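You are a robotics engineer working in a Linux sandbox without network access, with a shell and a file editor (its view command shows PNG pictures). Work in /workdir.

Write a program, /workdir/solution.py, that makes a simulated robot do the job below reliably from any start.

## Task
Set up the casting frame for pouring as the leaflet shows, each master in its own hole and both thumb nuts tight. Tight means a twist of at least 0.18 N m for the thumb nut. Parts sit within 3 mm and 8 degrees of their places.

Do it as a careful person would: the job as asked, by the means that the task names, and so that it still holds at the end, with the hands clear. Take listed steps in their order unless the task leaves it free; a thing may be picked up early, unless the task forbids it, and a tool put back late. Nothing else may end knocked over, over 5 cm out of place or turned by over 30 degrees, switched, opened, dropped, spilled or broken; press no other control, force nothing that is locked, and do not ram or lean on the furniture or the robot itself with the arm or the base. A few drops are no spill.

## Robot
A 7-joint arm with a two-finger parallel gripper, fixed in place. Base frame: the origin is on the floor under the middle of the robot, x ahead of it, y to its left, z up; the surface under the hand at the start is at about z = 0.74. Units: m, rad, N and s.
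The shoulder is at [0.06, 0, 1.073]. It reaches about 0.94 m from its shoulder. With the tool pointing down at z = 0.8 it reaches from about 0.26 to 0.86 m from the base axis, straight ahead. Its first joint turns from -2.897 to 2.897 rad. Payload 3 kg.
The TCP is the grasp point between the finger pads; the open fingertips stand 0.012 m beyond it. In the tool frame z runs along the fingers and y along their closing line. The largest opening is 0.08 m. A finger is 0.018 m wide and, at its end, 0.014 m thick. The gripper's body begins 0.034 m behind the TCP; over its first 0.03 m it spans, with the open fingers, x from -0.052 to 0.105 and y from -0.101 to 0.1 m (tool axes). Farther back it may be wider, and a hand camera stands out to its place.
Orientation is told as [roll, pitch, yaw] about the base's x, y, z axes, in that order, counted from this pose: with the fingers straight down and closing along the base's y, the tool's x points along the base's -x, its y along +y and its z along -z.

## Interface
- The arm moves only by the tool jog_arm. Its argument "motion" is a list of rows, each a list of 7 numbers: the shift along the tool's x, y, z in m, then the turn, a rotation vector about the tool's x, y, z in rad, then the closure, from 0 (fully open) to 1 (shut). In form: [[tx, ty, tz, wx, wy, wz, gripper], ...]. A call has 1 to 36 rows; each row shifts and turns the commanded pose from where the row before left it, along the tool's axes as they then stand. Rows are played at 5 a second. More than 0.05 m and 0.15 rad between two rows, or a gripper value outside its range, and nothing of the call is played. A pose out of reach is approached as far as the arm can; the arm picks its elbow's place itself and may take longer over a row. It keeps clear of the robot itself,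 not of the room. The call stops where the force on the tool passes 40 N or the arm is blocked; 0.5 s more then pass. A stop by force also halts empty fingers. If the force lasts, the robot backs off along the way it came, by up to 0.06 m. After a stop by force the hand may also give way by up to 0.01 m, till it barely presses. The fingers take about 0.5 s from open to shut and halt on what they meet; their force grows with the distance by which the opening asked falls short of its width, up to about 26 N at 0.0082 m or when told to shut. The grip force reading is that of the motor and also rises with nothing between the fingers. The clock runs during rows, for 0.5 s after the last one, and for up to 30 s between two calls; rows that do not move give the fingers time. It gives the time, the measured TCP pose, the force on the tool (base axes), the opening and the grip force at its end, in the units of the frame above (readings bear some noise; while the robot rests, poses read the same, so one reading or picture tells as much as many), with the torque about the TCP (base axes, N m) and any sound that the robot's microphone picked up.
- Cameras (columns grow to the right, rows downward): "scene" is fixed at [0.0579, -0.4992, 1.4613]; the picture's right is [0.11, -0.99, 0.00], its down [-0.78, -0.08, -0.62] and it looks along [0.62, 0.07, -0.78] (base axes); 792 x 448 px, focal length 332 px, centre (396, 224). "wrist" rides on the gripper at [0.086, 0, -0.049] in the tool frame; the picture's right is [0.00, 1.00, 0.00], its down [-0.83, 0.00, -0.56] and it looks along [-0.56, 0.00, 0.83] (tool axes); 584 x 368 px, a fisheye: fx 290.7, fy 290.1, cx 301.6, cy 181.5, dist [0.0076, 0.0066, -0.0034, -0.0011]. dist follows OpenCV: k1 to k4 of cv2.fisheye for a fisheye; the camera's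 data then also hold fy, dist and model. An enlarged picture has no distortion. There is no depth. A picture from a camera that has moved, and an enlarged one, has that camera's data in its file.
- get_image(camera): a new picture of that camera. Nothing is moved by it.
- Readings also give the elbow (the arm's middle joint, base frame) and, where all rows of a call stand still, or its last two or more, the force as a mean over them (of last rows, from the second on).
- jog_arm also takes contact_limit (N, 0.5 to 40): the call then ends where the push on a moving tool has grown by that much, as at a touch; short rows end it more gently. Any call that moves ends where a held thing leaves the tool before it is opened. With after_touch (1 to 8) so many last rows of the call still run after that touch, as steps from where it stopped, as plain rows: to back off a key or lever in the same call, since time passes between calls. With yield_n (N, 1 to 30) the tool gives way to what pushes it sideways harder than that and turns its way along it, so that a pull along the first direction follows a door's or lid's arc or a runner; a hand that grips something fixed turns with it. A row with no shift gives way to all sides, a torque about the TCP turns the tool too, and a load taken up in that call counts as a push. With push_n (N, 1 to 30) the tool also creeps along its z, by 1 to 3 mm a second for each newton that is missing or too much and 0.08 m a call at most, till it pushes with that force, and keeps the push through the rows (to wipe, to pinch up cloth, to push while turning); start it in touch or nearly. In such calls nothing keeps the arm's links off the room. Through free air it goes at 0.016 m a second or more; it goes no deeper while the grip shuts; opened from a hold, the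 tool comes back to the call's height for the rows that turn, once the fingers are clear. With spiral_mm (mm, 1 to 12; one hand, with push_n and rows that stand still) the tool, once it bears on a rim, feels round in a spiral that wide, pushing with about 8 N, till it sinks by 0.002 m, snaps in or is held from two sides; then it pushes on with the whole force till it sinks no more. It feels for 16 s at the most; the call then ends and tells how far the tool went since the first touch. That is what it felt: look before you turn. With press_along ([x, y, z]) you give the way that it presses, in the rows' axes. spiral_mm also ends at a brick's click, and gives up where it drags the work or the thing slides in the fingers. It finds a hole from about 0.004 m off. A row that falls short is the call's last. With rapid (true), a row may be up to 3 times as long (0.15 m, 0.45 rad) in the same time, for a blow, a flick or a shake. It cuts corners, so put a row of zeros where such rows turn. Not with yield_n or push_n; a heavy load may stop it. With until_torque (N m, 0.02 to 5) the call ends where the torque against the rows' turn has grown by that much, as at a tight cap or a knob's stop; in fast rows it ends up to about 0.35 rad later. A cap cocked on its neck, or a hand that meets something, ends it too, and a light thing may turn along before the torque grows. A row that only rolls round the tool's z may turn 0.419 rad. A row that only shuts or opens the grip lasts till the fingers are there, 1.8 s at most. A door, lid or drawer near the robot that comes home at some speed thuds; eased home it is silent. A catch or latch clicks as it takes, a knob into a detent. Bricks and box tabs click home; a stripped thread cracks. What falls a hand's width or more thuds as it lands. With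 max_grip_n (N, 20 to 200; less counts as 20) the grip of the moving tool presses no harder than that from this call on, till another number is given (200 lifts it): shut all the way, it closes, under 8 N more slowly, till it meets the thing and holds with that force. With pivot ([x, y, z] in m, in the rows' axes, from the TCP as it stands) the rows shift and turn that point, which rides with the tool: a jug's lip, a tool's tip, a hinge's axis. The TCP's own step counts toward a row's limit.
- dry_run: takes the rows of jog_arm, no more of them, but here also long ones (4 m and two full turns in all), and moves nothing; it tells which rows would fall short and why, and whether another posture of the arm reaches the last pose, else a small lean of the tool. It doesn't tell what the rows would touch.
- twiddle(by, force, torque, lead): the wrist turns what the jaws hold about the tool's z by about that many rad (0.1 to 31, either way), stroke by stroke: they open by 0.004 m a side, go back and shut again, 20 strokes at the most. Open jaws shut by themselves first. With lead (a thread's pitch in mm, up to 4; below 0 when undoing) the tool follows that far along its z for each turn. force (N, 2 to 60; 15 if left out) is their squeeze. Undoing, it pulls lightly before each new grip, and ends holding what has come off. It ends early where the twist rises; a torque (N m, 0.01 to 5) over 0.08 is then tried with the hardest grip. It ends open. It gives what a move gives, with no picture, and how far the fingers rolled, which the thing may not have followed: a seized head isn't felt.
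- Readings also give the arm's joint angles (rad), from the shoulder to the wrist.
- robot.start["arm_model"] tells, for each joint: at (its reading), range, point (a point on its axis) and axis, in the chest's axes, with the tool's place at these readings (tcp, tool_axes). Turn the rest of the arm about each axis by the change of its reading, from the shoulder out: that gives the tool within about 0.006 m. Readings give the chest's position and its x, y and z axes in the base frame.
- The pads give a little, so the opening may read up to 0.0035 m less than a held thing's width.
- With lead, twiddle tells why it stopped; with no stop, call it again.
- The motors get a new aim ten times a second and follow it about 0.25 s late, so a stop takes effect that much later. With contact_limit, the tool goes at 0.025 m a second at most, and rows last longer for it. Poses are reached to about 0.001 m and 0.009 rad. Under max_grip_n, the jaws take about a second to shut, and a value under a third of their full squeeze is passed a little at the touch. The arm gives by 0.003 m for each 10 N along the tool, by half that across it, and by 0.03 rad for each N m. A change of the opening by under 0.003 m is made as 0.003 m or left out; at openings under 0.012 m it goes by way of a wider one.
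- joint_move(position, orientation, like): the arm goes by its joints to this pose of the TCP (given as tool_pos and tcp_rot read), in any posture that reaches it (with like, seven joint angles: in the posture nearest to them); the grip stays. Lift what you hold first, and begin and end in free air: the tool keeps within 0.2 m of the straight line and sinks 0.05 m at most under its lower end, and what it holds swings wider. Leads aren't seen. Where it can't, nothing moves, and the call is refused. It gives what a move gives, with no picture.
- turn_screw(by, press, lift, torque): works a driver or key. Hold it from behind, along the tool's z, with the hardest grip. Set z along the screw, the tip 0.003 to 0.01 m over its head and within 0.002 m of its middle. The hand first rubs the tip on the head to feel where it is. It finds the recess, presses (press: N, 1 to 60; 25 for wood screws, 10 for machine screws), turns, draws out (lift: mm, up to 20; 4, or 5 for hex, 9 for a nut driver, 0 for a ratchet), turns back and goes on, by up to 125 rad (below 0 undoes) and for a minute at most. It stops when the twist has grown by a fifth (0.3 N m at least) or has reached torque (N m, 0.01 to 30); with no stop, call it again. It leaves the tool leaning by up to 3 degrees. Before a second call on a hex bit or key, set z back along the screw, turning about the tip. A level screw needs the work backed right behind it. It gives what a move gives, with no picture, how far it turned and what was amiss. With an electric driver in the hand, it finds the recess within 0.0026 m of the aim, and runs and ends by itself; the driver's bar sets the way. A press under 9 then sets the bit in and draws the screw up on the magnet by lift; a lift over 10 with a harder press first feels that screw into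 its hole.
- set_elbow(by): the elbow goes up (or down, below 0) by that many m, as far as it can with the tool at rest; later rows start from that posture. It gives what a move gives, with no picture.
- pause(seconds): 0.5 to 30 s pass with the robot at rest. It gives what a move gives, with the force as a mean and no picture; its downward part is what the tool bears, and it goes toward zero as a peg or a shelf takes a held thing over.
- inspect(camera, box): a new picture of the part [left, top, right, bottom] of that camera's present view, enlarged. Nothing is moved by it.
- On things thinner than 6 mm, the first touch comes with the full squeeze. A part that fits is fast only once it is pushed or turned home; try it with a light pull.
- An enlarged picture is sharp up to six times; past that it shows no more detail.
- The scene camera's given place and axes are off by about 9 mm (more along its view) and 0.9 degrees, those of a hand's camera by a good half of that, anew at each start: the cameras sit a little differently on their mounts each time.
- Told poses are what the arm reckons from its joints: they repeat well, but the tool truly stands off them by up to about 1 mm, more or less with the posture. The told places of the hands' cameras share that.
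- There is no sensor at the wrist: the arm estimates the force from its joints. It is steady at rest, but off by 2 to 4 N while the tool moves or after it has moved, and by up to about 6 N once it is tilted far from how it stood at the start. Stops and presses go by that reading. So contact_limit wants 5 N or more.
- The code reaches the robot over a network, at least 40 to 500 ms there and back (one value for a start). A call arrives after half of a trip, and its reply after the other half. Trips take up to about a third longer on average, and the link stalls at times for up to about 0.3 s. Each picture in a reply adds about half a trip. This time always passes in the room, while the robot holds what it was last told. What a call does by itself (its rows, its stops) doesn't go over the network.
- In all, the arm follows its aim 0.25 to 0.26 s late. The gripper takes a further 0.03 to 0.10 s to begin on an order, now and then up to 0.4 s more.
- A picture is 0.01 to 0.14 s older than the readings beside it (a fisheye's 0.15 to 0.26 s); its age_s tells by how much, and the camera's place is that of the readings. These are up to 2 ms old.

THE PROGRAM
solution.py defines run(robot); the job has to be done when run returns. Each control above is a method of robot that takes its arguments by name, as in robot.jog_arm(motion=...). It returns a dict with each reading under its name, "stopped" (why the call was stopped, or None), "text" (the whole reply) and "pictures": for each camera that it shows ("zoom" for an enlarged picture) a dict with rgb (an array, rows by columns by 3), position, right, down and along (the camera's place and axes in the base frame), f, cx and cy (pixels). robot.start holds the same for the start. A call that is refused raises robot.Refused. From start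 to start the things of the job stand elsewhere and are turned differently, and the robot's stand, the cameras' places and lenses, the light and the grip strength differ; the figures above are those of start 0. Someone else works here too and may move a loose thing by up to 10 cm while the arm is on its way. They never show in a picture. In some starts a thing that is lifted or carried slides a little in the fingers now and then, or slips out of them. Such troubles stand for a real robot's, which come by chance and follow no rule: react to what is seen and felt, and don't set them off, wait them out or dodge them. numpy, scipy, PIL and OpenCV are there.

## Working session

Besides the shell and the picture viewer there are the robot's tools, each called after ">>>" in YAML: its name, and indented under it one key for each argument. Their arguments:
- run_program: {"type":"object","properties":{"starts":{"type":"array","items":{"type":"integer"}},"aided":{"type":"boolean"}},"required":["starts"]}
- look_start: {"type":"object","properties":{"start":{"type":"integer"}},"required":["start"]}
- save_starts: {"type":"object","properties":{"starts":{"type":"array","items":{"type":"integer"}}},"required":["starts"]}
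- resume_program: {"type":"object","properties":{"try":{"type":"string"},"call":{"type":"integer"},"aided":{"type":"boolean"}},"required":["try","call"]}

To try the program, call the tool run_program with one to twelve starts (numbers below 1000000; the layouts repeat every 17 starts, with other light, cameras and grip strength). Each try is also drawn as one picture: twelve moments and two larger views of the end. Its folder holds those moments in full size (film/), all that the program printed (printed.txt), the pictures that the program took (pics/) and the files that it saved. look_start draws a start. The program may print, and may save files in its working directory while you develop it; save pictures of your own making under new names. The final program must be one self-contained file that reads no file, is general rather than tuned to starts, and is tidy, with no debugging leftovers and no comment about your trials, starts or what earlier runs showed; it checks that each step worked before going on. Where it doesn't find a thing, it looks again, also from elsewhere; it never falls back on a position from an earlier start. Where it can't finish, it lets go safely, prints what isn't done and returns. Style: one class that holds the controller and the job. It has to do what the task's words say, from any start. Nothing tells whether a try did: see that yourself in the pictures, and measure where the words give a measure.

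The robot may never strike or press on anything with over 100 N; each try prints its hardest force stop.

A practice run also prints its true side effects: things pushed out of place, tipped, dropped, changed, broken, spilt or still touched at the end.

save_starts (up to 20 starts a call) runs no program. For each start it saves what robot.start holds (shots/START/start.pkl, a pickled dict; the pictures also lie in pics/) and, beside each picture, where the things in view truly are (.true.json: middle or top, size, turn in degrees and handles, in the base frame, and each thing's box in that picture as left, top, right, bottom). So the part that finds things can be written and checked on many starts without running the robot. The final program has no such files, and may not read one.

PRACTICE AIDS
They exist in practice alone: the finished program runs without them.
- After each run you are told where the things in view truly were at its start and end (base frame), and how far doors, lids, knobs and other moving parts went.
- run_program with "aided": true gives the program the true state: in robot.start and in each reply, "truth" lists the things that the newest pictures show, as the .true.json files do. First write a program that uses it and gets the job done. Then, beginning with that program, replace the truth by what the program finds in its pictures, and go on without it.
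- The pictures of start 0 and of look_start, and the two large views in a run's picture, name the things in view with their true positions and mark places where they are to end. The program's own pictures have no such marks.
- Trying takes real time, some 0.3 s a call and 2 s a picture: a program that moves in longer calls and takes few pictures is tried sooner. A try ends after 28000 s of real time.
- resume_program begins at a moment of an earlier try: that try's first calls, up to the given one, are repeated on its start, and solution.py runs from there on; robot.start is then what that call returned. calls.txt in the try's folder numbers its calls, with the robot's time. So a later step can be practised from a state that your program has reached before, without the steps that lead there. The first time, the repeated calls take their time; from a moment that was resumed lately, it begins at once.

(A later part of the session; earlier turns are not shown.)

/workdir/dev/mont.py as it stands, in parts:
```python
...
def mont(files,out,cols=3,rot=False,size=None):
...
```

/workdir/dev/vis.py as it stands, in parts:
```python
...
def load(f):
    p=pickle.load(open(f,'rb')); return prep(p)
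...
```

```bash
cd /workdir; cat dev/vis.py dev/cal.py dev/sil.py dev/fitp.py; cat solution.py | tail -60
```

```text
import numpy as np, cv2, pickle, glob
from scipy.spatial.transform import Rotation as Rot
from scipy.optimize import least_squares
TZ=0.74
def load(f):
    p=pickle.load(open(f,'rb')); return prep(p)
def prep(p):
    A=np.array([p['right'],p['down'],p['along']]).T
    U,_,V=np.linalg.svd(A); p['A']=U@V; p['o']=np.array(p['position'],float); return p
def frame(p,d=None):
    if d is None: return p['A'],p['o']
    return p['A']@Rot.from_rotvec(d[3:6]).as_matrix(),p['o']+p['A']@d[:3]
def proj(p,P,d=None):
    A,o=frame(p,d); q=(np.asarray(P)-o)@A; x,y,z=q[...,0],q[...,1],q[...,2]
    fs=1+(d[6] if d is not None and len(d)>6 else 0)
    if 'dist' in p:
        r=np.hypot(x,y)+1e-12; th=np.arctan2(r,z); k=p['dist']; t2=th*th
        s=fs*th*(1+t2*(k[0]+t2*(k[1]+t2*(k[2]+t2*k[3]))))/r
        return np.stack([p['cx']+p['f']*s*x,p['cy']+p['fy']*s*y],-1)
    z=np.maximum(z,1e-4)
    return np.stack([p['cx']+fs*p['f']*x/z,p['cy']+fs*p['f']*y/z],-1)
def rays(p,uv,d=None):
    A,o=frame(p,d); uv=np.asarray(uv,float)
    fs=1+(d[6] if d is not None and len(d)>6 else 0)
    x=(uv[...,0]-p['cx'])/p['f']/fs; y=(uv[...,1]-p['cy'])/p.get('fy',p['f'])/fs
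    if 'dist' in p:
        rd=np.hypot(x,y)+1e-12; th=rd.copy(); k=p['dist']
        for _ in range(6): t2=th*th; th=rd/(1+t2*(k[0]+t2*(k[1]+t2*(k[2]+t2*k[3]))))
        v=np.stack([np.sin(th)*x/rd,np.sin(th)*y/rd,np.cos(th)],-1)
    else:
        v=np.stack([x,y,np.ones_like(x)],-1); v/=np.linalg.norm(v,axis=-1,keepdims=True)
    return o,v@A.T
def onplane(p,uv,z,d=None):
    o,v=rays(p,uv,d); return o+v*((z-o[2])/v[...,2])[...,None]
def rect(p,x0,y0,nx,ny,res,z,d=None,yaw=0):
    X,Y=np.meshgrid(np.arange(nx)*res,np.arange(ny)*res)
    c,s=np.cos(yaw),np.sin(yaw)
    P=np.stack([x0+c*X-s*Y,y0+s*X+c*Y,np.full_like(X,z)],-1)
    uv=proj(p,P,d).astype(np.float32)
    return cv2.remap(p['rgb'],uv[...,0],uv[...,1],cv2.INTER_CUBIC),uv
def show(f,rgb): cv2.imwrite(f,np.ascontiguousarray(rgb[...,::-1]))
def woodmask(rgb):
    f=cv2.GaussianBlur(rgb,(0,0),1.5).astype(np.float32)+1
    a=np.log(f[...,0]/f[...,1]); b=np.log(f[...,1]/f[...,2])
    ok=(a>0.02)&(a<0.4)&(b>0.12)&(b<0.95)&(f[...,1]>40)
    return ok
def matches(pics,d,c,half=0.25,res=0.0006,search=14,z=TZ,win=14):
    n=int(2*half/res); ims=[]
    for p in pics:
        im,uv=rect(p,c[0]-half,c[1]-half,n,n,res,z,d)
        ok=cv2.erode(woodmask(im).astype(np.uint8),np.ones((2*win+3,2*win+3)))>0
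        g=np.log(im.astype(np.float32).sum(2)+10); g=cv2.GaussianBlur(g,(0,0),1.5)-cv2.GaussianBlur(g,(0,0),5)
        ims.append((g,ok,uv))
    out=[]
    for i,(g,ok,uv) in enumerate(ims):
        m=ok.astype(np.uint8); e=win+search+1; m[:e]=0;m[-e:]=0;m[:,:e]=0;m[:,-e:]=0
        pts=cv2.goodFeaturesToTrack(g,60,0.05,15,mask=m,blockSize=11)
        if pts is None: continue
        for u,v in pts[:,0].astype(int):
            t=g[v-win:v+win+1,u-win:u+win+1]
            for j,(g2,ok2,uv2) in enumerate(ims):
                if j==i or not ok2[v,u]: continue
                r=cv2.matchTemplate(g2[v-win-search:v+win+search+1,u-win-search:u+win+search+1],t,cv2.TM_CCOEFF_NORMED)
                _,mx,_,(a,b)=cv2.minMaxLoc(r)
                if mx<0.8 or min(a,b)==0 or max(a,b)==2*search: continue
                w=r[b-1:b+2,a-1:a+2]; gr=np.array([w[1,2]-w[1,0],w[2,1]-w[0,1]])/2
                h=(w[2,2]+w[0,0]-w[0,2]-w[2,0])/4
                H=np.array([[w[1,2]+w[1,0]-2*w[1,1],h],[h,w[2,1]+w[0,1]-2*w[1,1]]])
                if np.linalg.eigvalsh(H)[1]>-0.01: continue
                s=np.array([a,b])-search-np.linalg.solve(H,gr)
                P2=np.array([c[0]-half+(u+s[0])*res,c[1]-half+(v+s[1])*res,z])
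                out.append((i,j,*uv[v,u],*proj(pics[j],P2,d)))
    return np.array(out)
def solve(pics,M,d,z=TZ,freez=False,freef=False):
    def res(x,raw=False):
        dd=np.r_[x[:6],x[7] if freef else 0]; zz=x[6] if freez else z
        A=np.zeros((len(M),3));Bm=A.copy()
        for k,p in enumerate(pics):
            s=M[:,0]==k; A[s]=onplane(p,M[s,2:4],zz,dd)
            s=M[:,1]==k; Bm[s]=onplane(p,M[s,4:6],zz,dd)
        r=(A-Bm)[:,:2]
        return r if raw else np.r_[r.ravel()/3e-4,x[:3]/0.01,x[3:6]/0.02,(x[6]-z)/0.01,x[7]/0.02]
    r=least_squares(res,np.r_[d[:6],z,0],loss='soft_l1',x_scale=1e-3)
    return r.x,res(r.x,True)
from vis import *
import os
def calib(run,c=None):
    f=f'../runs/{run}/d.npy'
    if os.path.exists(f): return np.load(f)
    pics=[load(f) for f in sorted(glob.glob(f'../runs/{run}/pic*_plate.pkl'))]
    c=onplane(pics[0],np.array([292.,292]),TZ)[:2]
    d=np.zeros(6)
    for it,(res,search) in enumerate([(0.001,20),(0.0006,6),(0.0006,4)]):
        M=matches(pics,d,c,res=res,search=search); x,r=solve(pics,M,d); d=x[:6]
    print(run,np.round(d*1e3,2),len(M),np.median(np.linalg.norm(r,axis=1))*1e3)
    np.save(f,d); return d
def F(run,t): return [load(f) for f in sorted(glob.glob(f'../runs/{run}/pic*_{t}.pkl'))]
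from cal import *
from scipy.spatial import cKDTree
K=40
ANG=np.linspace(0,2*np.pi,K,endpoint=False)
def balls(row):
    k,v=row[0],np.array(row[1:],float)*1e-3
    if k in'EeW': b=[v[:6]]
    elif k in'Cc': b=[[*v[:3],v[3],v[3],v[3]],[*v[4:7],v[7],v[7],v[7]]]
    elif k=='D': b=[[0,0,v[0],v[1],v[1],2e-5],[0,0,v[2],v[3],v[3],2e-5]]
    b=np.array(b if len(b)==2 else b*2)
    return [b,b*[-1,1,1,1,1,1]] if k in'ecW' else [b]
def build(rows): return np.array([b for r in rows for b in balls(r)])
def outline(Bs,R,t,p,d,step=3.0):
    A,o=frame(p,d); om=R.T@(o-t)
    c,r=Bs[...,:3],np.abs(Bs[...,3:]); e=(om-c)/r; n2=(e*e).sum(-1,keepdims=True)
    a=np.cross(e,[0.31,0.87,0.38]); a/=np.linalg.norm(a,axis=-1,keepdims=True); b=np.cross(e,a)/np.sqrt(n2)
    U=(e/n2)[...,None,:]+np.sqrt(1-1/n2)[...,None]*(a[...,None,:]*np.cos(ANG)[:,None]+b[...,None,:]*np.sin(ANG)[:,None])
    P=(c[...,None,:]+U*r[...,None,:]).reshape(len(Bs),-1,3); U=U.reshape(len(Bs),-1,3)
    uv=proj(p,P@R.T+t,d).astype(np.float32)
    mask=np.zeros(p['rgb'].shape[:2],np.uint8); S=[]
    for k in range(len(Bs)):
        h=cv2.convexHull(uv[k],returnPoints=False)[:,0]; g=np.roll(h,-1)
        cv2.fillConvexPoly(mask,np.round(uv[k,h]*16).astype(np.int32),1,shift=4)
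        L=np.linalg.norm(uv[k,g]-uv[k,h],axis=1); cum=np.r_[0,np.cumsum(L)]
        s=np.arange(step/2,cum[-1],step); i=np.searchsorted(cum,s)-1; w=(s-cum[i])/L[i]
        S.append(np.c_[np.full(len(s),k),h[i],g[i],w])
    S=np.vstack(S); k,i,j=S[:,:3].T.astype(int); w=S[:,3:]
    q=uv[k,i]*(1-w)+uv[k,j]*w; T=uv[k,j]-uv[k,i]; N=np.c_[T[:,1],-T[:,0]]/np.linalg.norm(T,axis=1,keepdims=True)
    z=np.round(q+2*N).astype(int); H,W=mask.shape
    ok=(z[:,0]>1)&(z[:,1]>1)&(z[:,0]<W-2)&(z[:,1]<H-2); ok[ok]=mask[z[ok,1],z[ok,0]]==0
    k,i,j,w=k[ok],i[ok],j[ok],w[ok]
    return dict(k=k,e1=i//K,e2=j//K,u1=U[k,i],u2=U[k,j],w=w,q=q[ok],N=N[ok],mask=mask)
def points(Bs,S):
    b1=Bs[S['k'],S['e1']]; b2=Bs[S['k'],S['e2']]
    return (b1[:,:3]+np.abs(b1[:,3:])*S['u1'])*(1-S['w'])+(b2[:,:3]+np.abs(b2[:,3:])*S['u2'])*S['w']
def chroma(rgb):
    f=np.log(cv2.GaussianBlur(rgb.astype(np.float32),(0,0),0.8)+4)
    return np.stack([f[...,0]-f[...,1],f[...,2]-f[...,1]],-1)
def Rz(a): return Rot.from_rotvec([0,0,a]).as_matrix()
def sample(im,uv): 
    uv=uv.astype(np.float32); return cv2.remap(im,uv[...,0],uv[...,1],cv2.INTER_LINEAR,borderMode=cv2.BORDER_REPLICATE)
BASE=[['D',0,5,6,5],['D',6,10,17.5,10]]
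INIT={
'owl':[['E',0,0,31,11.5,11,15],['E',0,0,46,11,9.5,8],['c',6,0,51,2.6,9.5,0,58.5,0.7],['e',11,1,31,3,8,11],['e',4,-9,18.5,3,4,1.8],['C',0,-9,46.5,1.5,0,-12,44,0.6],['W',4.5,-8.5,48,2.3,2.3,2.3]],
'penguin':[['E',0,0,30,10.5,10,14.5],['E',0,0,47,7,7,7],['C',0,-6,47,1.8,0,-14,46,0.5],['c',9.5,0,38,3,14,1,23,1.5],['e',4,-8,18.5,3,4.5,1.5],['E',0,10,19,3.5,4,2],['W',2.8,-6,49,1.3,1.3,1.3]],
'cat':[['E',0,3,27,9,10,11],['E',0,-3,34,7,6,9],['E',0,-4,46,7,6,6],['c',3.5,-3.5,50,2.4,5,-3.5,55.5,0.5],['c',3,-7,33,2.5,3,-7,19,2.5],['e',7,-3,19.5,3,5.5,2.3],['C',0,11,21,2,9,9,20,1.8],['C',9,9,20,1.8,12,0,20,1.6],['C',12,0,20,1.6,9,-6,20,1.4],['W',2.8,-9.3,47,1.4,1.4,1.4]],
'rabbit':[['E',0,3,27,8.5,11,9],['E',0,-6,36,5.5,6.5,5.5],['e',2.7,-2.5,45.5,2,1.8,8],['E',0,13,25,3,3,3],['c',3,-6.5,28,2,3,-7,19,2],['e',7,-1,19.5,3,6.5,2.3],['W',3.2,-10.5,37,1.3,1.3,1.3]],
'mushroom':[['E',0,0,41.5,13,13,7],['D',18,4.7,38,3.7],['E',0,0,18.5,10,10,3],['C',6,-4,20,1.6,8.5,-5,28,1.5],['E',8.5,-5,29,4,4,2.4]],
'pawn':[['E',0,0,52,7,7,7],['E',0,0,43.5,7.5,7.5,2],['D',23,7.5,43,3.8],['E',0,0,21,12.5,12.5,5]],
'cone':[['D',17.5,9,28,5]]}
def truth(run,name):
    T=pickle.load(open(f'../runs/{run}/truth.pkl','rb')); T=T['things'] if isinstance(T,dict) else T
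    return min([t for t in T if name in t['name'].split()],key=lambda t:np.hypot(*t['centre'][:2]))
def overlay(p,S):
    im=p['rgb'].copy()
    for q in S['q']: cv2.circle(im,tuple(np.round(q*4).astype(int)),3,(0,255,255),-1,shift=2)
    c=S['q'].mean(0).astype(int); x=np.clip(c[0]-150,0,284); y=np.clip(c[1]-230,0,124)
    return im[y:y+460,x:x+300][::-1,::-1,::-1]
from sil import *
np.set_printoptions(precision=2,suppress=True,linewidth=170)
names='L W H hx1 hx2 hy hr gy gyw gx gxw lx ly0 ly1'.split()
P0=np.array([121,69,16,18,54,20,6.1,46,4.2,79,4.2,23.5,54,65.])
def model(v):
    L,W,H,hx1,hx2,hy,hr,gy,gyw,gx,gxw,lx,ly0,ly1=v; P=[];N=[];G=[]
    def rectangle(x0,x1,y0,y1,nx,ny,sg,g):
        for y,n in((y0,-1),(y1,1)):
            for x in np.linspace(x0+3,x1-3,nx): P.append((x,y));N.append((0,n*sg));G.append(g)
        for x,n in((x0,-1),(x1,1)):
            for y in np.linspace(y0+3,y1-3,ny): P.append((x,y));N.append((n*sg,0));G.append(g)
    for x0,x1,nx in((-L,-gx-gxw,7),(-gx+gxw,gx-gxw,24),(gx+gxw,L,7)):
        for y0,y1,ny in((-W,-gy-gyw,4),(-gy+gyw,gy-gyw,14),(gy+gyw,W,4)): rectangle(x0,x1,y0,y1,nx,ny,1,0)
    rectangle(-lx,lx,-ly1,-ly0,10,3,-1,1)
    for x in(-hx2,-hx1,hx1,hx2):
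        for y in(-hy,hy):
            for a in np.arange(20)*np.pi/10: P.append((x+hr*np.cos(a),y+hr*np.sin(a)));N.append((-np.cos(a),-np.sin(a)));G.append(2)
    return np.c_[P,np.full(len(P),H)]*1e-3,np.c_[N,np.zeros(len(N))],np.array(G)
GG0=model(P0)[2]
def find(p,d,P,N,reach):
    s=np.linspace(-reach,reach,41); T=np.cross(N,[0,0,1])
    uv=proj(p,P[:,None]+s[:,None]*N[:,None],d); im=p['g']
    pr=sum(sample(im,proj(p,P[:,None]+s[:,None]*N[:,None]+k*T[:,None],d)) for k in np.linspace(-1,1,7)[:,None,None,None]*np.where(GG0==2,7e-4,2e-3)[:,None,None])/7
    px=np.linalg.norm(uv[:,-1]-uv[:,0],axis=1)/40
    g=np.linalg.norm(pr[:,2:]-pr[:,:-2],axis=2)/(2*px[:,None])
    pk=(g[:,1:-1]>=g[:,:-2])&(g[:,1:-1]>g[:,2:])&(g[:,1:-1]>np.maximum(6,0.45*g.max(1,keepdims=True)))
    i=pk.argmax(1)+1; a=np.arange(len(P)); off=0.5*(g[a,i-1]-g[a,i+1])/(g[a,i-1]-2*g[a,i]+g[a,i+1]-1e-9)
    ok=pk.any(1)&(uv.min((1,2))>2)&(uv.max((1,2))<581)
    return ok,proj(p,P+((s[i+1]+off*(s[1]-s[0]))[:,None])*N,d)
for run in['009_start0','008_start12']:
  for freed in(0,1):
    d=np.r_[calib(run),0]; pics=F(run,'plate')+F(run,'pdet')[:3]; t=truth(run,'plate')
    for p in pics: p['g']=cv2.GaussianBlur(p['rgb'].astype(np.float32),(0,0),0.7)
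    x0=np.r_[P0,np.array(t['centre'][:2])*1e3,t['yaw'],d*1e3,np.zeros(3*len(pics))]; x=x0.copy(); n=len(P0)
    sig=np.r_[np.full(n,3),3,3,3,np.full(7,10 if freed else 1e-3),np.full(3*len(pics),0.3)]
    def world(x):
        P,N,G=model(x[:n]); R=Rz(np.radians(x[n+2])); return P@R.T+[x[n]*1e-3,x[n+1]*1e-3,TZ],N@R.T,G
    for reach in[.003,.003,.002,.002,.0016,.0016]:
        P,N,G=world(x); sh=x[n+10:].reshape(-1,3)*1e-3
        C=[find(p,x[n+3:n+10]*1e-3,P+s,N,reach) for p,s in zip(pics,sh)]
        def res(x):
            P,N,G=world(x); sh=x[n+10:].reshape(-1,3)*1e-3
            return np.concatenate([((onplane(p,q[ok],P[0,2]+s[2],x[n+3:n+10]*1e-3)-P[ok]-s)*N[ok]).sum(1)*1e3 for p,s,(ok,q) in zip(pics,sh,C)])
        for k in range(3):
            r=res(x); J=np.array([(res(x+0.01*e)-r)/0.01 for e in np.eye(len(x))]).T
            w=2/(1+(r/(reach*120))**2)**2
            x=x-np.linalg.solve(J.T@(J*w[:,None])+np.diag(1/sig**2),J.T@(w*r)+(x-x0)/sig**2)
    print(run,dict(zip(names,np.round(x[:n],2).tolist())),'\n  pose',x[n:n+3],'d',x[n+3:n+10],'med',np.median(np.abs(r)),'shift rms',x[n+10:].reshape(-1,3).std(0))
    GG=np.concatenate([G[ok] for ok,q in C])
    for g in range(3): print('   ',g,np.histogram(r[GG==g],np.arange(-1.5,1.6,0.2))[0])
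        Q,e=s.ik(p,R,seeds); ok=e<1e-3
        if not ok.any(): return None
        c=np.abs(Q[:,2])+0.3*np.abs(Q[:,4])+0.1*np.abs(Q[:,6]+0.78)+100*~ok
        return Q[np.argmin(c)]
    def view_pose(s,P,dist,yaw,pitch):
        R=down(yaw,pitch); cam=np.array(P)-dist*(R@np.array([-0.56,0,0.83]))
        return cam-R@np.array([0.086,0,-0.049]),R
    def visit(s,p,R,zs=1.0):
        hi=np.array([p[0],p[1],max(p[2],zs)])
        q=s.posture(p,R)
        if q is None: return False
        Q,e=s.ik(hi,R,q)
        if e[0]>1e-3: return False
        if s.p[2]<zs-0.01: s.go([*s.p[:2],zs])
        try: s.jm(hi,R,Q[0])
        except s.r.Refused as e: print('refused',e); return False
        s.go(p,R); s.settle(); return np.linalg.norm(s.p-p)<0.02
def run(robot):
    b=B(robot); b.log=lambda *a:None
    t0=time.time()
    T={}
    for t in robot.start['truth']['things'] if isinstance(robot.start['truth'],dict) else robot.start['truth']:
        T.setdefault(t['name'].split()[0] if 'master' in t['name'] else t['name'].split()[-1],[]).append(t)
    pickle.dump(robot.start['truth'],open('truth.pkl','wb'))
    P=np.array(T['plate'][0]['centre']); P[2]=0.752
    for yaw,pitch,d in [(0,0,.3),(0.8,0.2,.28),(1.57,0.3,.26),(2.4,0.1,.28),(3.14,0.3,.26),(1.2,-0.1,.25),(-0.8,0.2,.28),(-1.57,0.3,.26),(0,0.55,.3)]:
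        b.look_at(P,d,yaw,pitch); b.settle(); b.shot('plate',box=[140,20,460,340])
    b.go(b.p+[0,0,0.06])
    for name in ['rabbit','cat','nut']:
        t=min(T[name],key=lambda t:np.hypot(*t['centre'][:2])); P=np.array(t['centre'])
        az=np.arctan2(P[1],P[0]); k=0
        views=[(y,p) for y,p in [(0,-0.6),(0.6,-0.65),(-0.6,-0.65),(1.1,-0.5),(-1.1,-0.5),(1.6,-0.3),(-1.6,-0.3),(2.3,0.0),(3.14,0.1),(-2.3,0.0),(0,0),(0.8,0),(-0.8,0),(0,0.55)]]
        if name in('nut',): views=views[:2]+views[-2:]
        for yaw,pitch in views:
            p,R=b.view_pose(P,0.2,az+yaw,pitch)
            cam=p+R@[0.086,0,-0.049]
            if max(p[0],cam[0])>0.8 or (cam[2]<0.9 and np.linalg.norm(cam[:2]-T['plate'][0]['centre'][:2])<0.15): continue
            if b.visit(p,R,0.98): b.shot(name,P,56); k+=1
        print(name,k,time.time()-t0)

    pl=T['plate'][0]; a=np.radians(pl['yaw']); ex=np.array([np.cos(a),np.sin(a),0]); ey=np.array([-ex[1],ex[0],0]); C=np.array([*pl['centre'][:2],0.752])
    for u,v,yaw,pitch,half in [(0,0,0,0.59,90),(0.075,0.045,0,0.59,60),(-0.075,-0.045,0,0.59,60),(0.017,-0.02,0,0.59,31),(0.017,-0.02,0,0,31),(0.017,-0.02,1.57,0,31),(0.08,-0.07,0,-0.4,31),(0.122,-0.045,1.57,-0.3,31)]:
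        P=C+u*ex+v*ey; p,R=b.view_pose(P,0.22,yaw,pitch)
        if b.visit(p,R,0.98): b.shot('pdet',P,half)
    P=C+0.109*ex+[0,0,0.08]; p,R=b.view_pose(P,0.22,0,-0.5)
    if b.visit(p,R,0.98): b.shot('stud',P,50)
    for name,d in [('wall',0.2),('bar',0.2)]:
        for t in (T[name][:2]):
            a=np.radians(t['yaw']); ex=np.array([np.cos(a),np.sin(a),0])
            for sg in(-1,1):
                P=np.array(t['centre'])+sg*ex*(t['size'][0]/2-0.015)+[0,0,0.01*(name=='wall')]
                for yaw,pitch in [(0,-0.15),(0,0.55)]:
                    p,R=b.view_pose(P,0.22,yaw,pitch)
                    if b.visit(p,R,0.98): b.shot(name,P,60)
    for yaw,pitch,half in [(0,0.55,140),(0,0,140),(1.57,0,140),(0,0,50),(0,0.55,50)]:
        P=np.array([0.6,-0.36,0.755]); p,R=b.view_pose(P,0.22,yaw,pitch)
        if b.visit(p,R,0.98): b.shot('holder',P,half)
    b.go([0.45,-0.05,1.0],down(0)); 
    for g in(0,0.4,0.7,1):
        b.grip(g); b.settle(); b.shot('fing',box=[150,200,450,368])
```

View /workdir/start0/pics/000_scene.png

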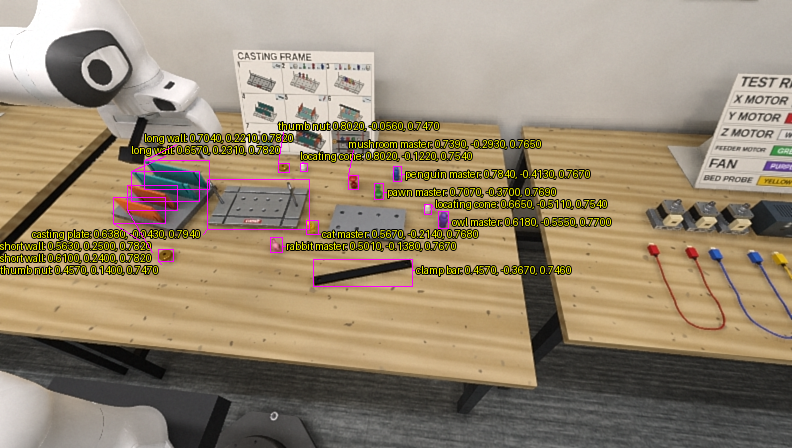

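```bash
cd /workdir; cat dev/mont.py; ls runs/009_start0 runs/009_start0/pics | head -120; cat dev/model_*.json | tr -d ' \n' | head -c 4000; ls runs/006_start1/pics
```

```text
import sys,cv2,numpy as np
def mont(files,out,cols=3,rot=False,size=None):
    ims=[cv2.imread(f) if isinstance(f,str) else f for f in files]
    if rot: ims=[i[::-1,::-1] for i in ims]
    if size: ims=[cv2.resize(i,None,fx=size/max(i.shape[:2]),fy=size/max(i.shape[:2]),interpolation=cv2.INTER_AREA) for i in ims]
    h=max(i.shape[0] for i in ims); w=max(i.shape[1] for i in ims)
    rows=(len(ims)+cols-1)//cols
    M=np.zeros((rows*h,cols*w,3),np.uint8)
    for k,i in enumerate(ims): M[k//cols*h:k//cols*h+i.shape[0],k%cols*w:k%cols*w+i.shape[1]]=i
    cv2.imwrite(out,M)
if __name__=='__main__':
    a=sys.argv[1:]; mont(a[4:],a[0],int(a[1]),int(a[2]),int(a[3]) or None)
runs/009_start0:
calls.txt
d.npy
film
film.png
pic_001_plate.pkl
pic_002_plate.pkl
pic_003_plate.pkl
pic_004_plate.pkl
pic_005_plate.pkl
pic_006_plate.pkl
pic_007_plate.pkl
pic_008_plate.pkl
pic_009_plate.pkl
pic_010_rabbit.pkl
pic_011_rabbit.pkl
pic_012_rabbit.pkl
pic_013_rabbit.pkl
pic_014_rabbit.pkl
pic_015_rabbit.pkl
pic_016_rabbit.pkl
pic_017_rabbit.pkl
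pic_018_rabbit.pkl
pic_019_rabbit.pkl
pic_020_rabbit.pkl
pic_021_rabbit.pkl
pic_022_cat.pkl
pic_023_cat.pkl
pic_024_cat.pkl
pic_025_cat.pkl
pic_026_cat.pkl
pic_027_cat.pkl
pic_028_cat.pkl
pic_029_cat.pkl
pic_030_cat.pkl
pic_031_cat.pkl
pic_032_cat.pkl
pic_033_cat.pkl
pic_034_nut.pkl
pic_035_nut.pkl
pic_036_pdet.pkl
pic_037_pdet.pkl
pic_038_pdet.pkl
pic_039_pdet.pkl
pic_040_pdet.pkl
pic_041_pdet.pkl
pic_042_pdet.pkl
pic_043_stud.pkl
pic_044_wall.pkl
pic_045_wall.pkl
pic_046_wall.pkl
pic_047_wall.pkl
pic_048_wall.pkl
pic_049_wall.pkl
pic_050_wall.pkl
pic_051_bar.pkl
pic_052_bar.pkl
pic_053_bar.pkl
pic_054_bar.pkl
pic_055_holder.pkl
pic_056_holder.pkl
pic_057_holder.pkl
pic_058_holder.pkl
pic_059_holder.pkl
pic_060_fing.pkl
pic_061_fing.pkl
pic_062_fing.pkl
pic_063_fing.pkl
pics
printed.txt
solution.py
truth.pkl

runs/009_start0/pics:
000_scene.json
000_scene.png
000_wrist.json
000_wrist.png
003_zoom.json
003_zoom.png
006_zoom.json
006_zoom.png
010_zoom.json
010_zoom.png
013_zoom.json
013_zoom.png
017_zoom.json
017_zoom.png
021_zoom.json
021_zoom.png
025_zoom.json
025_zoom.png
028_zoom.json
028_zoom.png
032_zoom.json
032_zoom.png
039_zoom.json
039_zoom.png
045_zoom.json
045_zoom.png
051_zoom.json
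051_zoom.png
057_zoom.json
057_zoom.png
063_zoom.json
063_zoom.png
069_zoom.json
069_zoom.png
075_zoom.json
075_zoom.png
081_zoom.json
081_zoom.png
087_zoom.json
087_zoom.png
093_zoom.json
093_zoom.png
099_zoom.json
099_zoom.png
105_zoom.json
105_zoom.png
[["D",0.0,4.6,6.0,4.6],["D",5.6,9.8,16.1,9.8],["E",0.0,1.9,26.2,9.1,10.2,11.0],["E",0.0,-1.5,36.1,6.4,6.1,8.0],["E",0.0,-3.4,45.9,6.8,6.0,5.7],["c",3.6,-2.6,48.6,2.5,5.2,-2.6,53.9,0.7],["c",2.9,-5.4,33.6,2.5,3.0,-7.0,17.7,2.6],["e",6.5,-1.4,17.7,2.8,6.9,2.2],["C",0.0,11.5,18.8,1.2,9.4,10.0,18.2,1.7],["C",9.1,9.9,18.1,1.9,12.1,0.5,18.1,1.7],["C",12.0,0.9,18.1,1.8,11.0,-6.9,18.4,0.3],["W",2.8,-9.3,47.0,1.4,1.4,1.4]][["D",0.0,1.5,6.0,1.5],["D",6.3,9.8,16.9,9.8],["D",17.5,8.9,27.4,4.8]][["D",0.0,4.2,6.0,4.2],["D",5.7,9.6,18.1,9.6],["E",0.0,0.0,40.9,12.9,12.9,6.7],["D",18.0,5.0,38.0,3.5],["E",0.0,0.0,17.3,10.4,10.4,1.9],["C",7.3,-3.9,19.3,1.9,9.9,-5.3,27.5,1.8],["E",9.4,-5.1,26.9,4.1,4.1,2.5]][["D",0.0,3.8,6.0,3.8],["D",6.1,9.7,16.5,9.7],["E",0.0,-0.0,31.0,11.6,10.3,17.1],["E",0.0,-0.9,47.3,10.3,9.0,8.2],["c",5.5,-0.1,51.4,3.0,9.0,-0.1,57.9,0.7],["e",10.4,1.2,32.0,2.8,6.9,11.0],["e",4.1,-8.4,17.9,3.2,3.9,1.7],["C",0.0,-9.0,46.5,1.9,0.0,-11.4,43.9,0.5],["W",4.5,-8.5,48.0,2.3,2.3,2.3]][["D",0.0,4.5,6.0,4.5],["D",5.6,9.7,17.5,9.7],["E",0.0,0.0,50.7,7.0,7.0,7.0],["E",0.0,0.0,42.3,7.7,7.7,1.5],["D",23.0,7.3,42.8,3.0],["E",0.0,0.0,17.7,12.3,12.3,5.9]][["D",0.0,4.1,6.0,4.1],["D",5.9,9.7,16.6,9.7],["E",0.0,-0.0,29.4,10.1,9.3,15.6],["E",0.0,-0.9,47.0,6.7,6.7,6.7],["C",0.0,-6.1,47.0,2.1,0.0,-12.2,45.9,0.4],["c",9.0,-0.1,38.6,2.7,13.9,0.7,25.2,1.3],["e",4.1,-7.7,17.3,2.8,4.5,1.2],["E",0.0,9.5,18.0,3.6,4.2,1.9],["W",2.8,-6.0,49.0,1.3,1.3,1.3]][["D",0.0,4.6,6.0,4.6],["D",5.6,9.9,16.1,9.9],["E",0.0,2.2,23.8,7.9,10.1,8.9],["E",0.0,-4.6,34.6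,5.4,6.5,5.0],["e",2.9,-1.4,44.5,1.9,1.4,7.7],["E",0.0,12.6,20.9,2.8,2.9,2.9],["c",2.6,-6.2,27.2,1.6,2.3,-7.5,17.6,2.1],["e",5.7,-0.9,17.7,2.7,8.0,2.3],["W",3.2,-10.5,37.0,1.3,1.3,1.3]]000_scene.json
000_scene.png
000_wrist.json
000_wrist.png
001_zoom.json
001_zoom.png
```

```bash
cd /workdir/dev; cat > pk.py <<'E'
import sys,pickle,glob,cv2,numpy as np
from mont import mont
def pk(out,cols,size,pats,rot=True):
    fs=[f for p in pats for f in sorted(glob.glob(p))]
    mont([np.ascontiguousarray(pickle.load(open(f,'rb'))['rgb'][...,::-1]) for f in fs],out,cols,rot,size); print(fs)
if __name__=='__main__':
    a=sys.argv[1:]; pk(a[0],int(a[1]),int(a[2]) or None,a[3:])
E
python3 pk.py ../m.png 4 400 '../runs/009_start0/pic_04[3-9]*' '../runs/009_start0/pic_05*' ; python3 pk.py ../m1.png 4 400 '../runs/009_start0/pic_03[4-9]*' '../runs/009_start0/pic_04[0-1]*' '../runs/009_start0/pic_06*'
```

```text
['../runs/009_start0/pic_043_stud.pkl', '../runs/009_start0/pic_044_wall.pkl', '../runs/009_start0/pic_045_wall.pkl', '../runs/009_start0/pic_046_wall.pkl', '../runs/009_start0/pic_047_wall.pkl', '../runs/009_start0/pic_048_wall.pkl', '../runs/009_start0/pic_049_wall.pkl', '../runs/009_start0/pic_050_wall.pkl', '../runs/009_start0/pic_051_bar.pkl', '../runs/009_start0/pic_052_bar.pkl', '../runs/009_start0/pic_053_bar.pkl', '../runs/009_start0/pic_054_bar.pkl', '../runs/009_start0/pic_055_holder.pkl', '../runs/009_start0/pic_056_holder.pkl', '../runs/009_start0/pic_057_holder.pkl', '../runs/009_start0/pic_058_holder.pkl', '../runs/009_start0/pic_059_holder.pkl']
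['../runs/009_start0/pic_034_nut.pkl', '../runs/009_start0/pic_035_nut.pkl', '../runs/009_start0/pic_036_pdet.pkl', '../runs/009_start0/pic_037_pdet.pkl', '../runs/009_start0/pic_038_pdet.pkl', '../runs/009_start0/pic_039_pdet.pkl', '../runs/009_start0/pic_040_pdet.pkl', '../runs/009_start0/pic_041_pdet.pkl', '../runs/009_start0/pic_060_fing.pkl', '../runs/009_start0/pic_061_fing.pkl', '../runs/009_start0/pic_062_fing.pkl', '../runs/009_start0/pic_063_fing.pkl']
```

View /workdir/m.png

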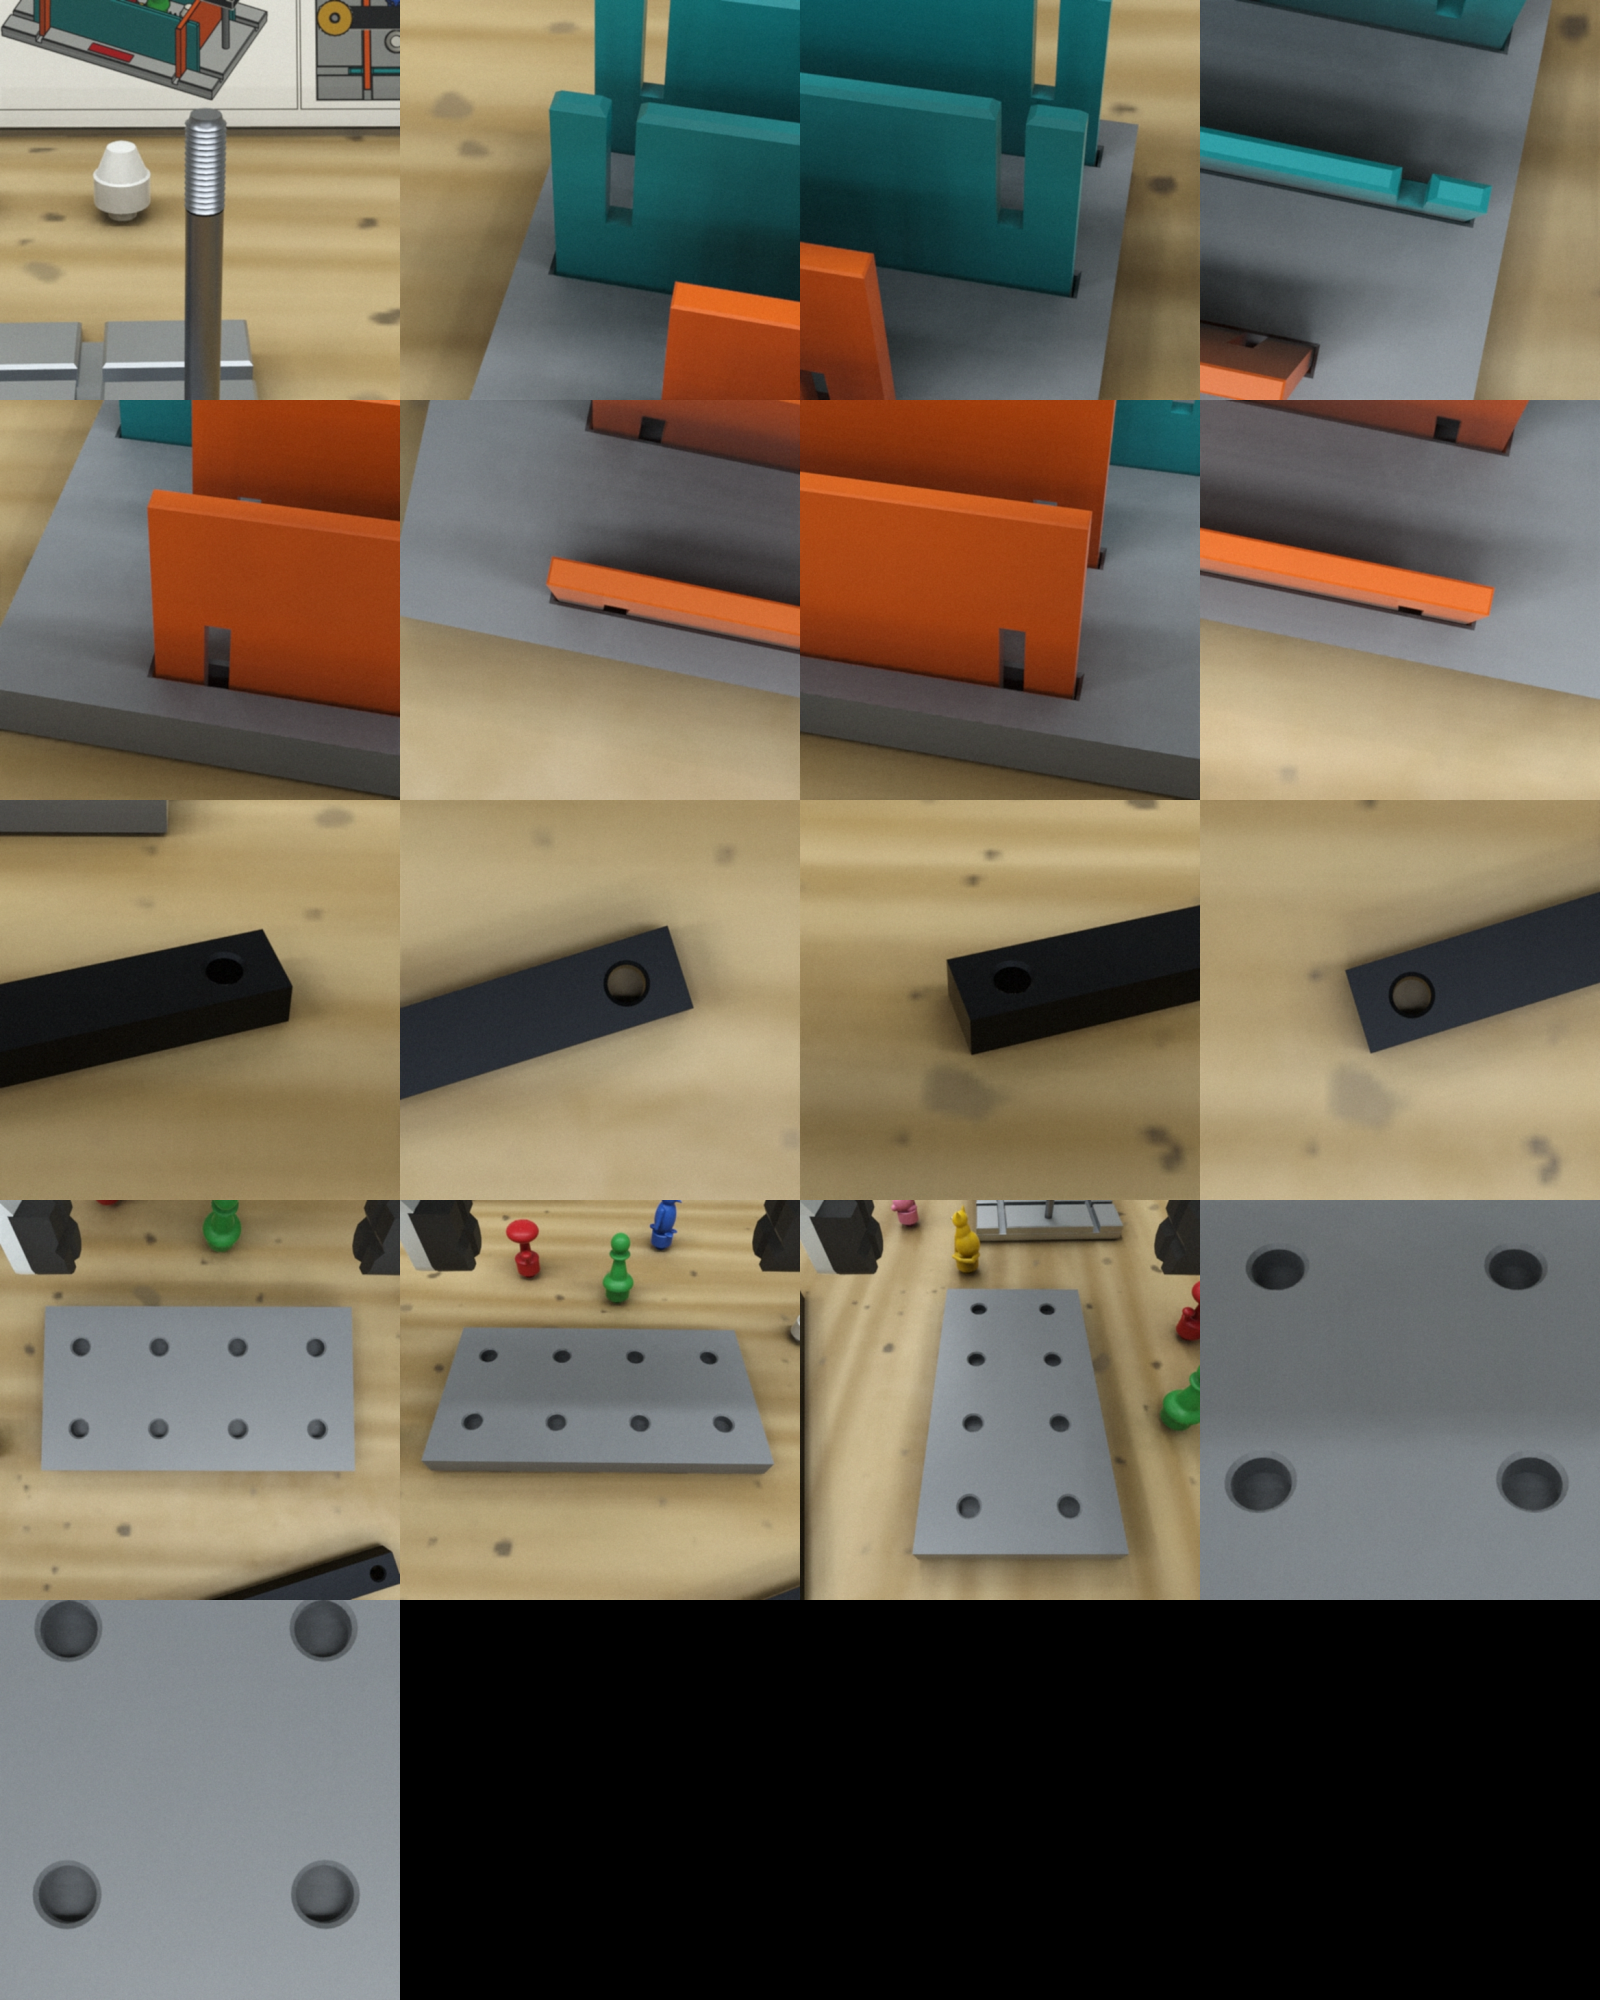

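View /workdir/m1.png

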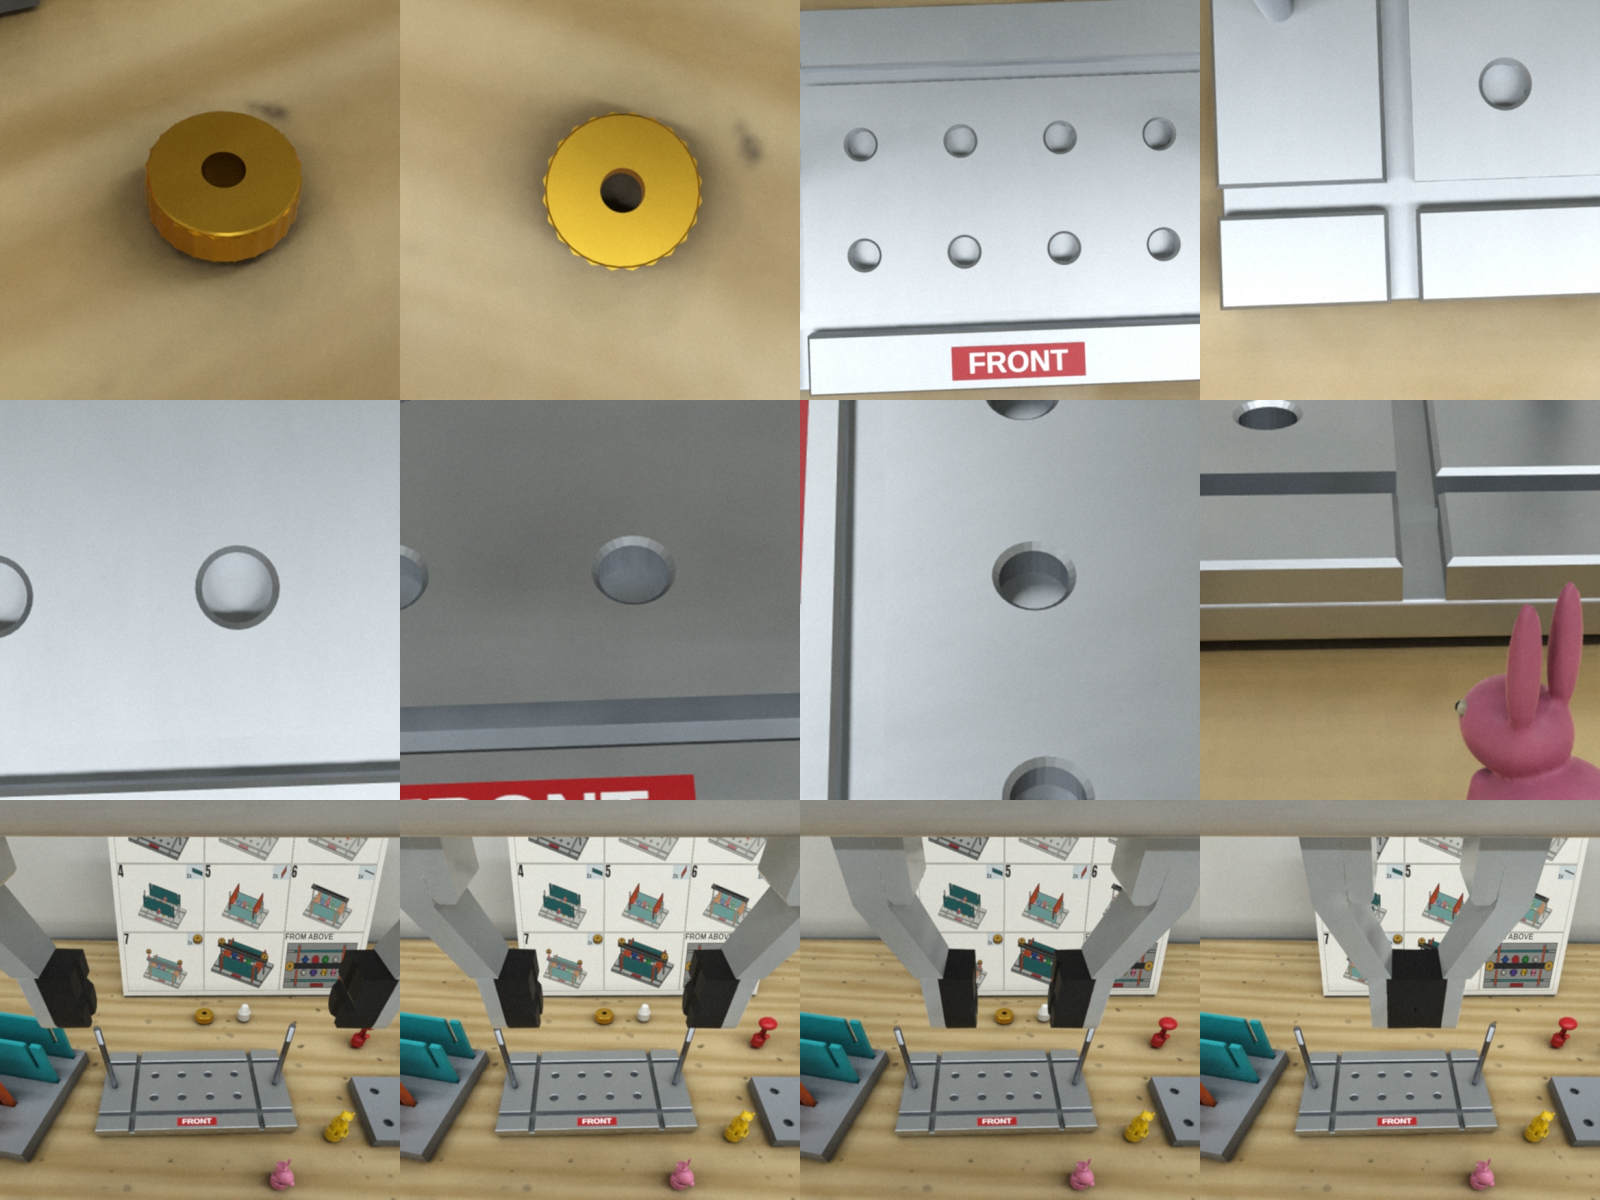

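View /workdir/runs/006_start1/pics/001_zoom.png

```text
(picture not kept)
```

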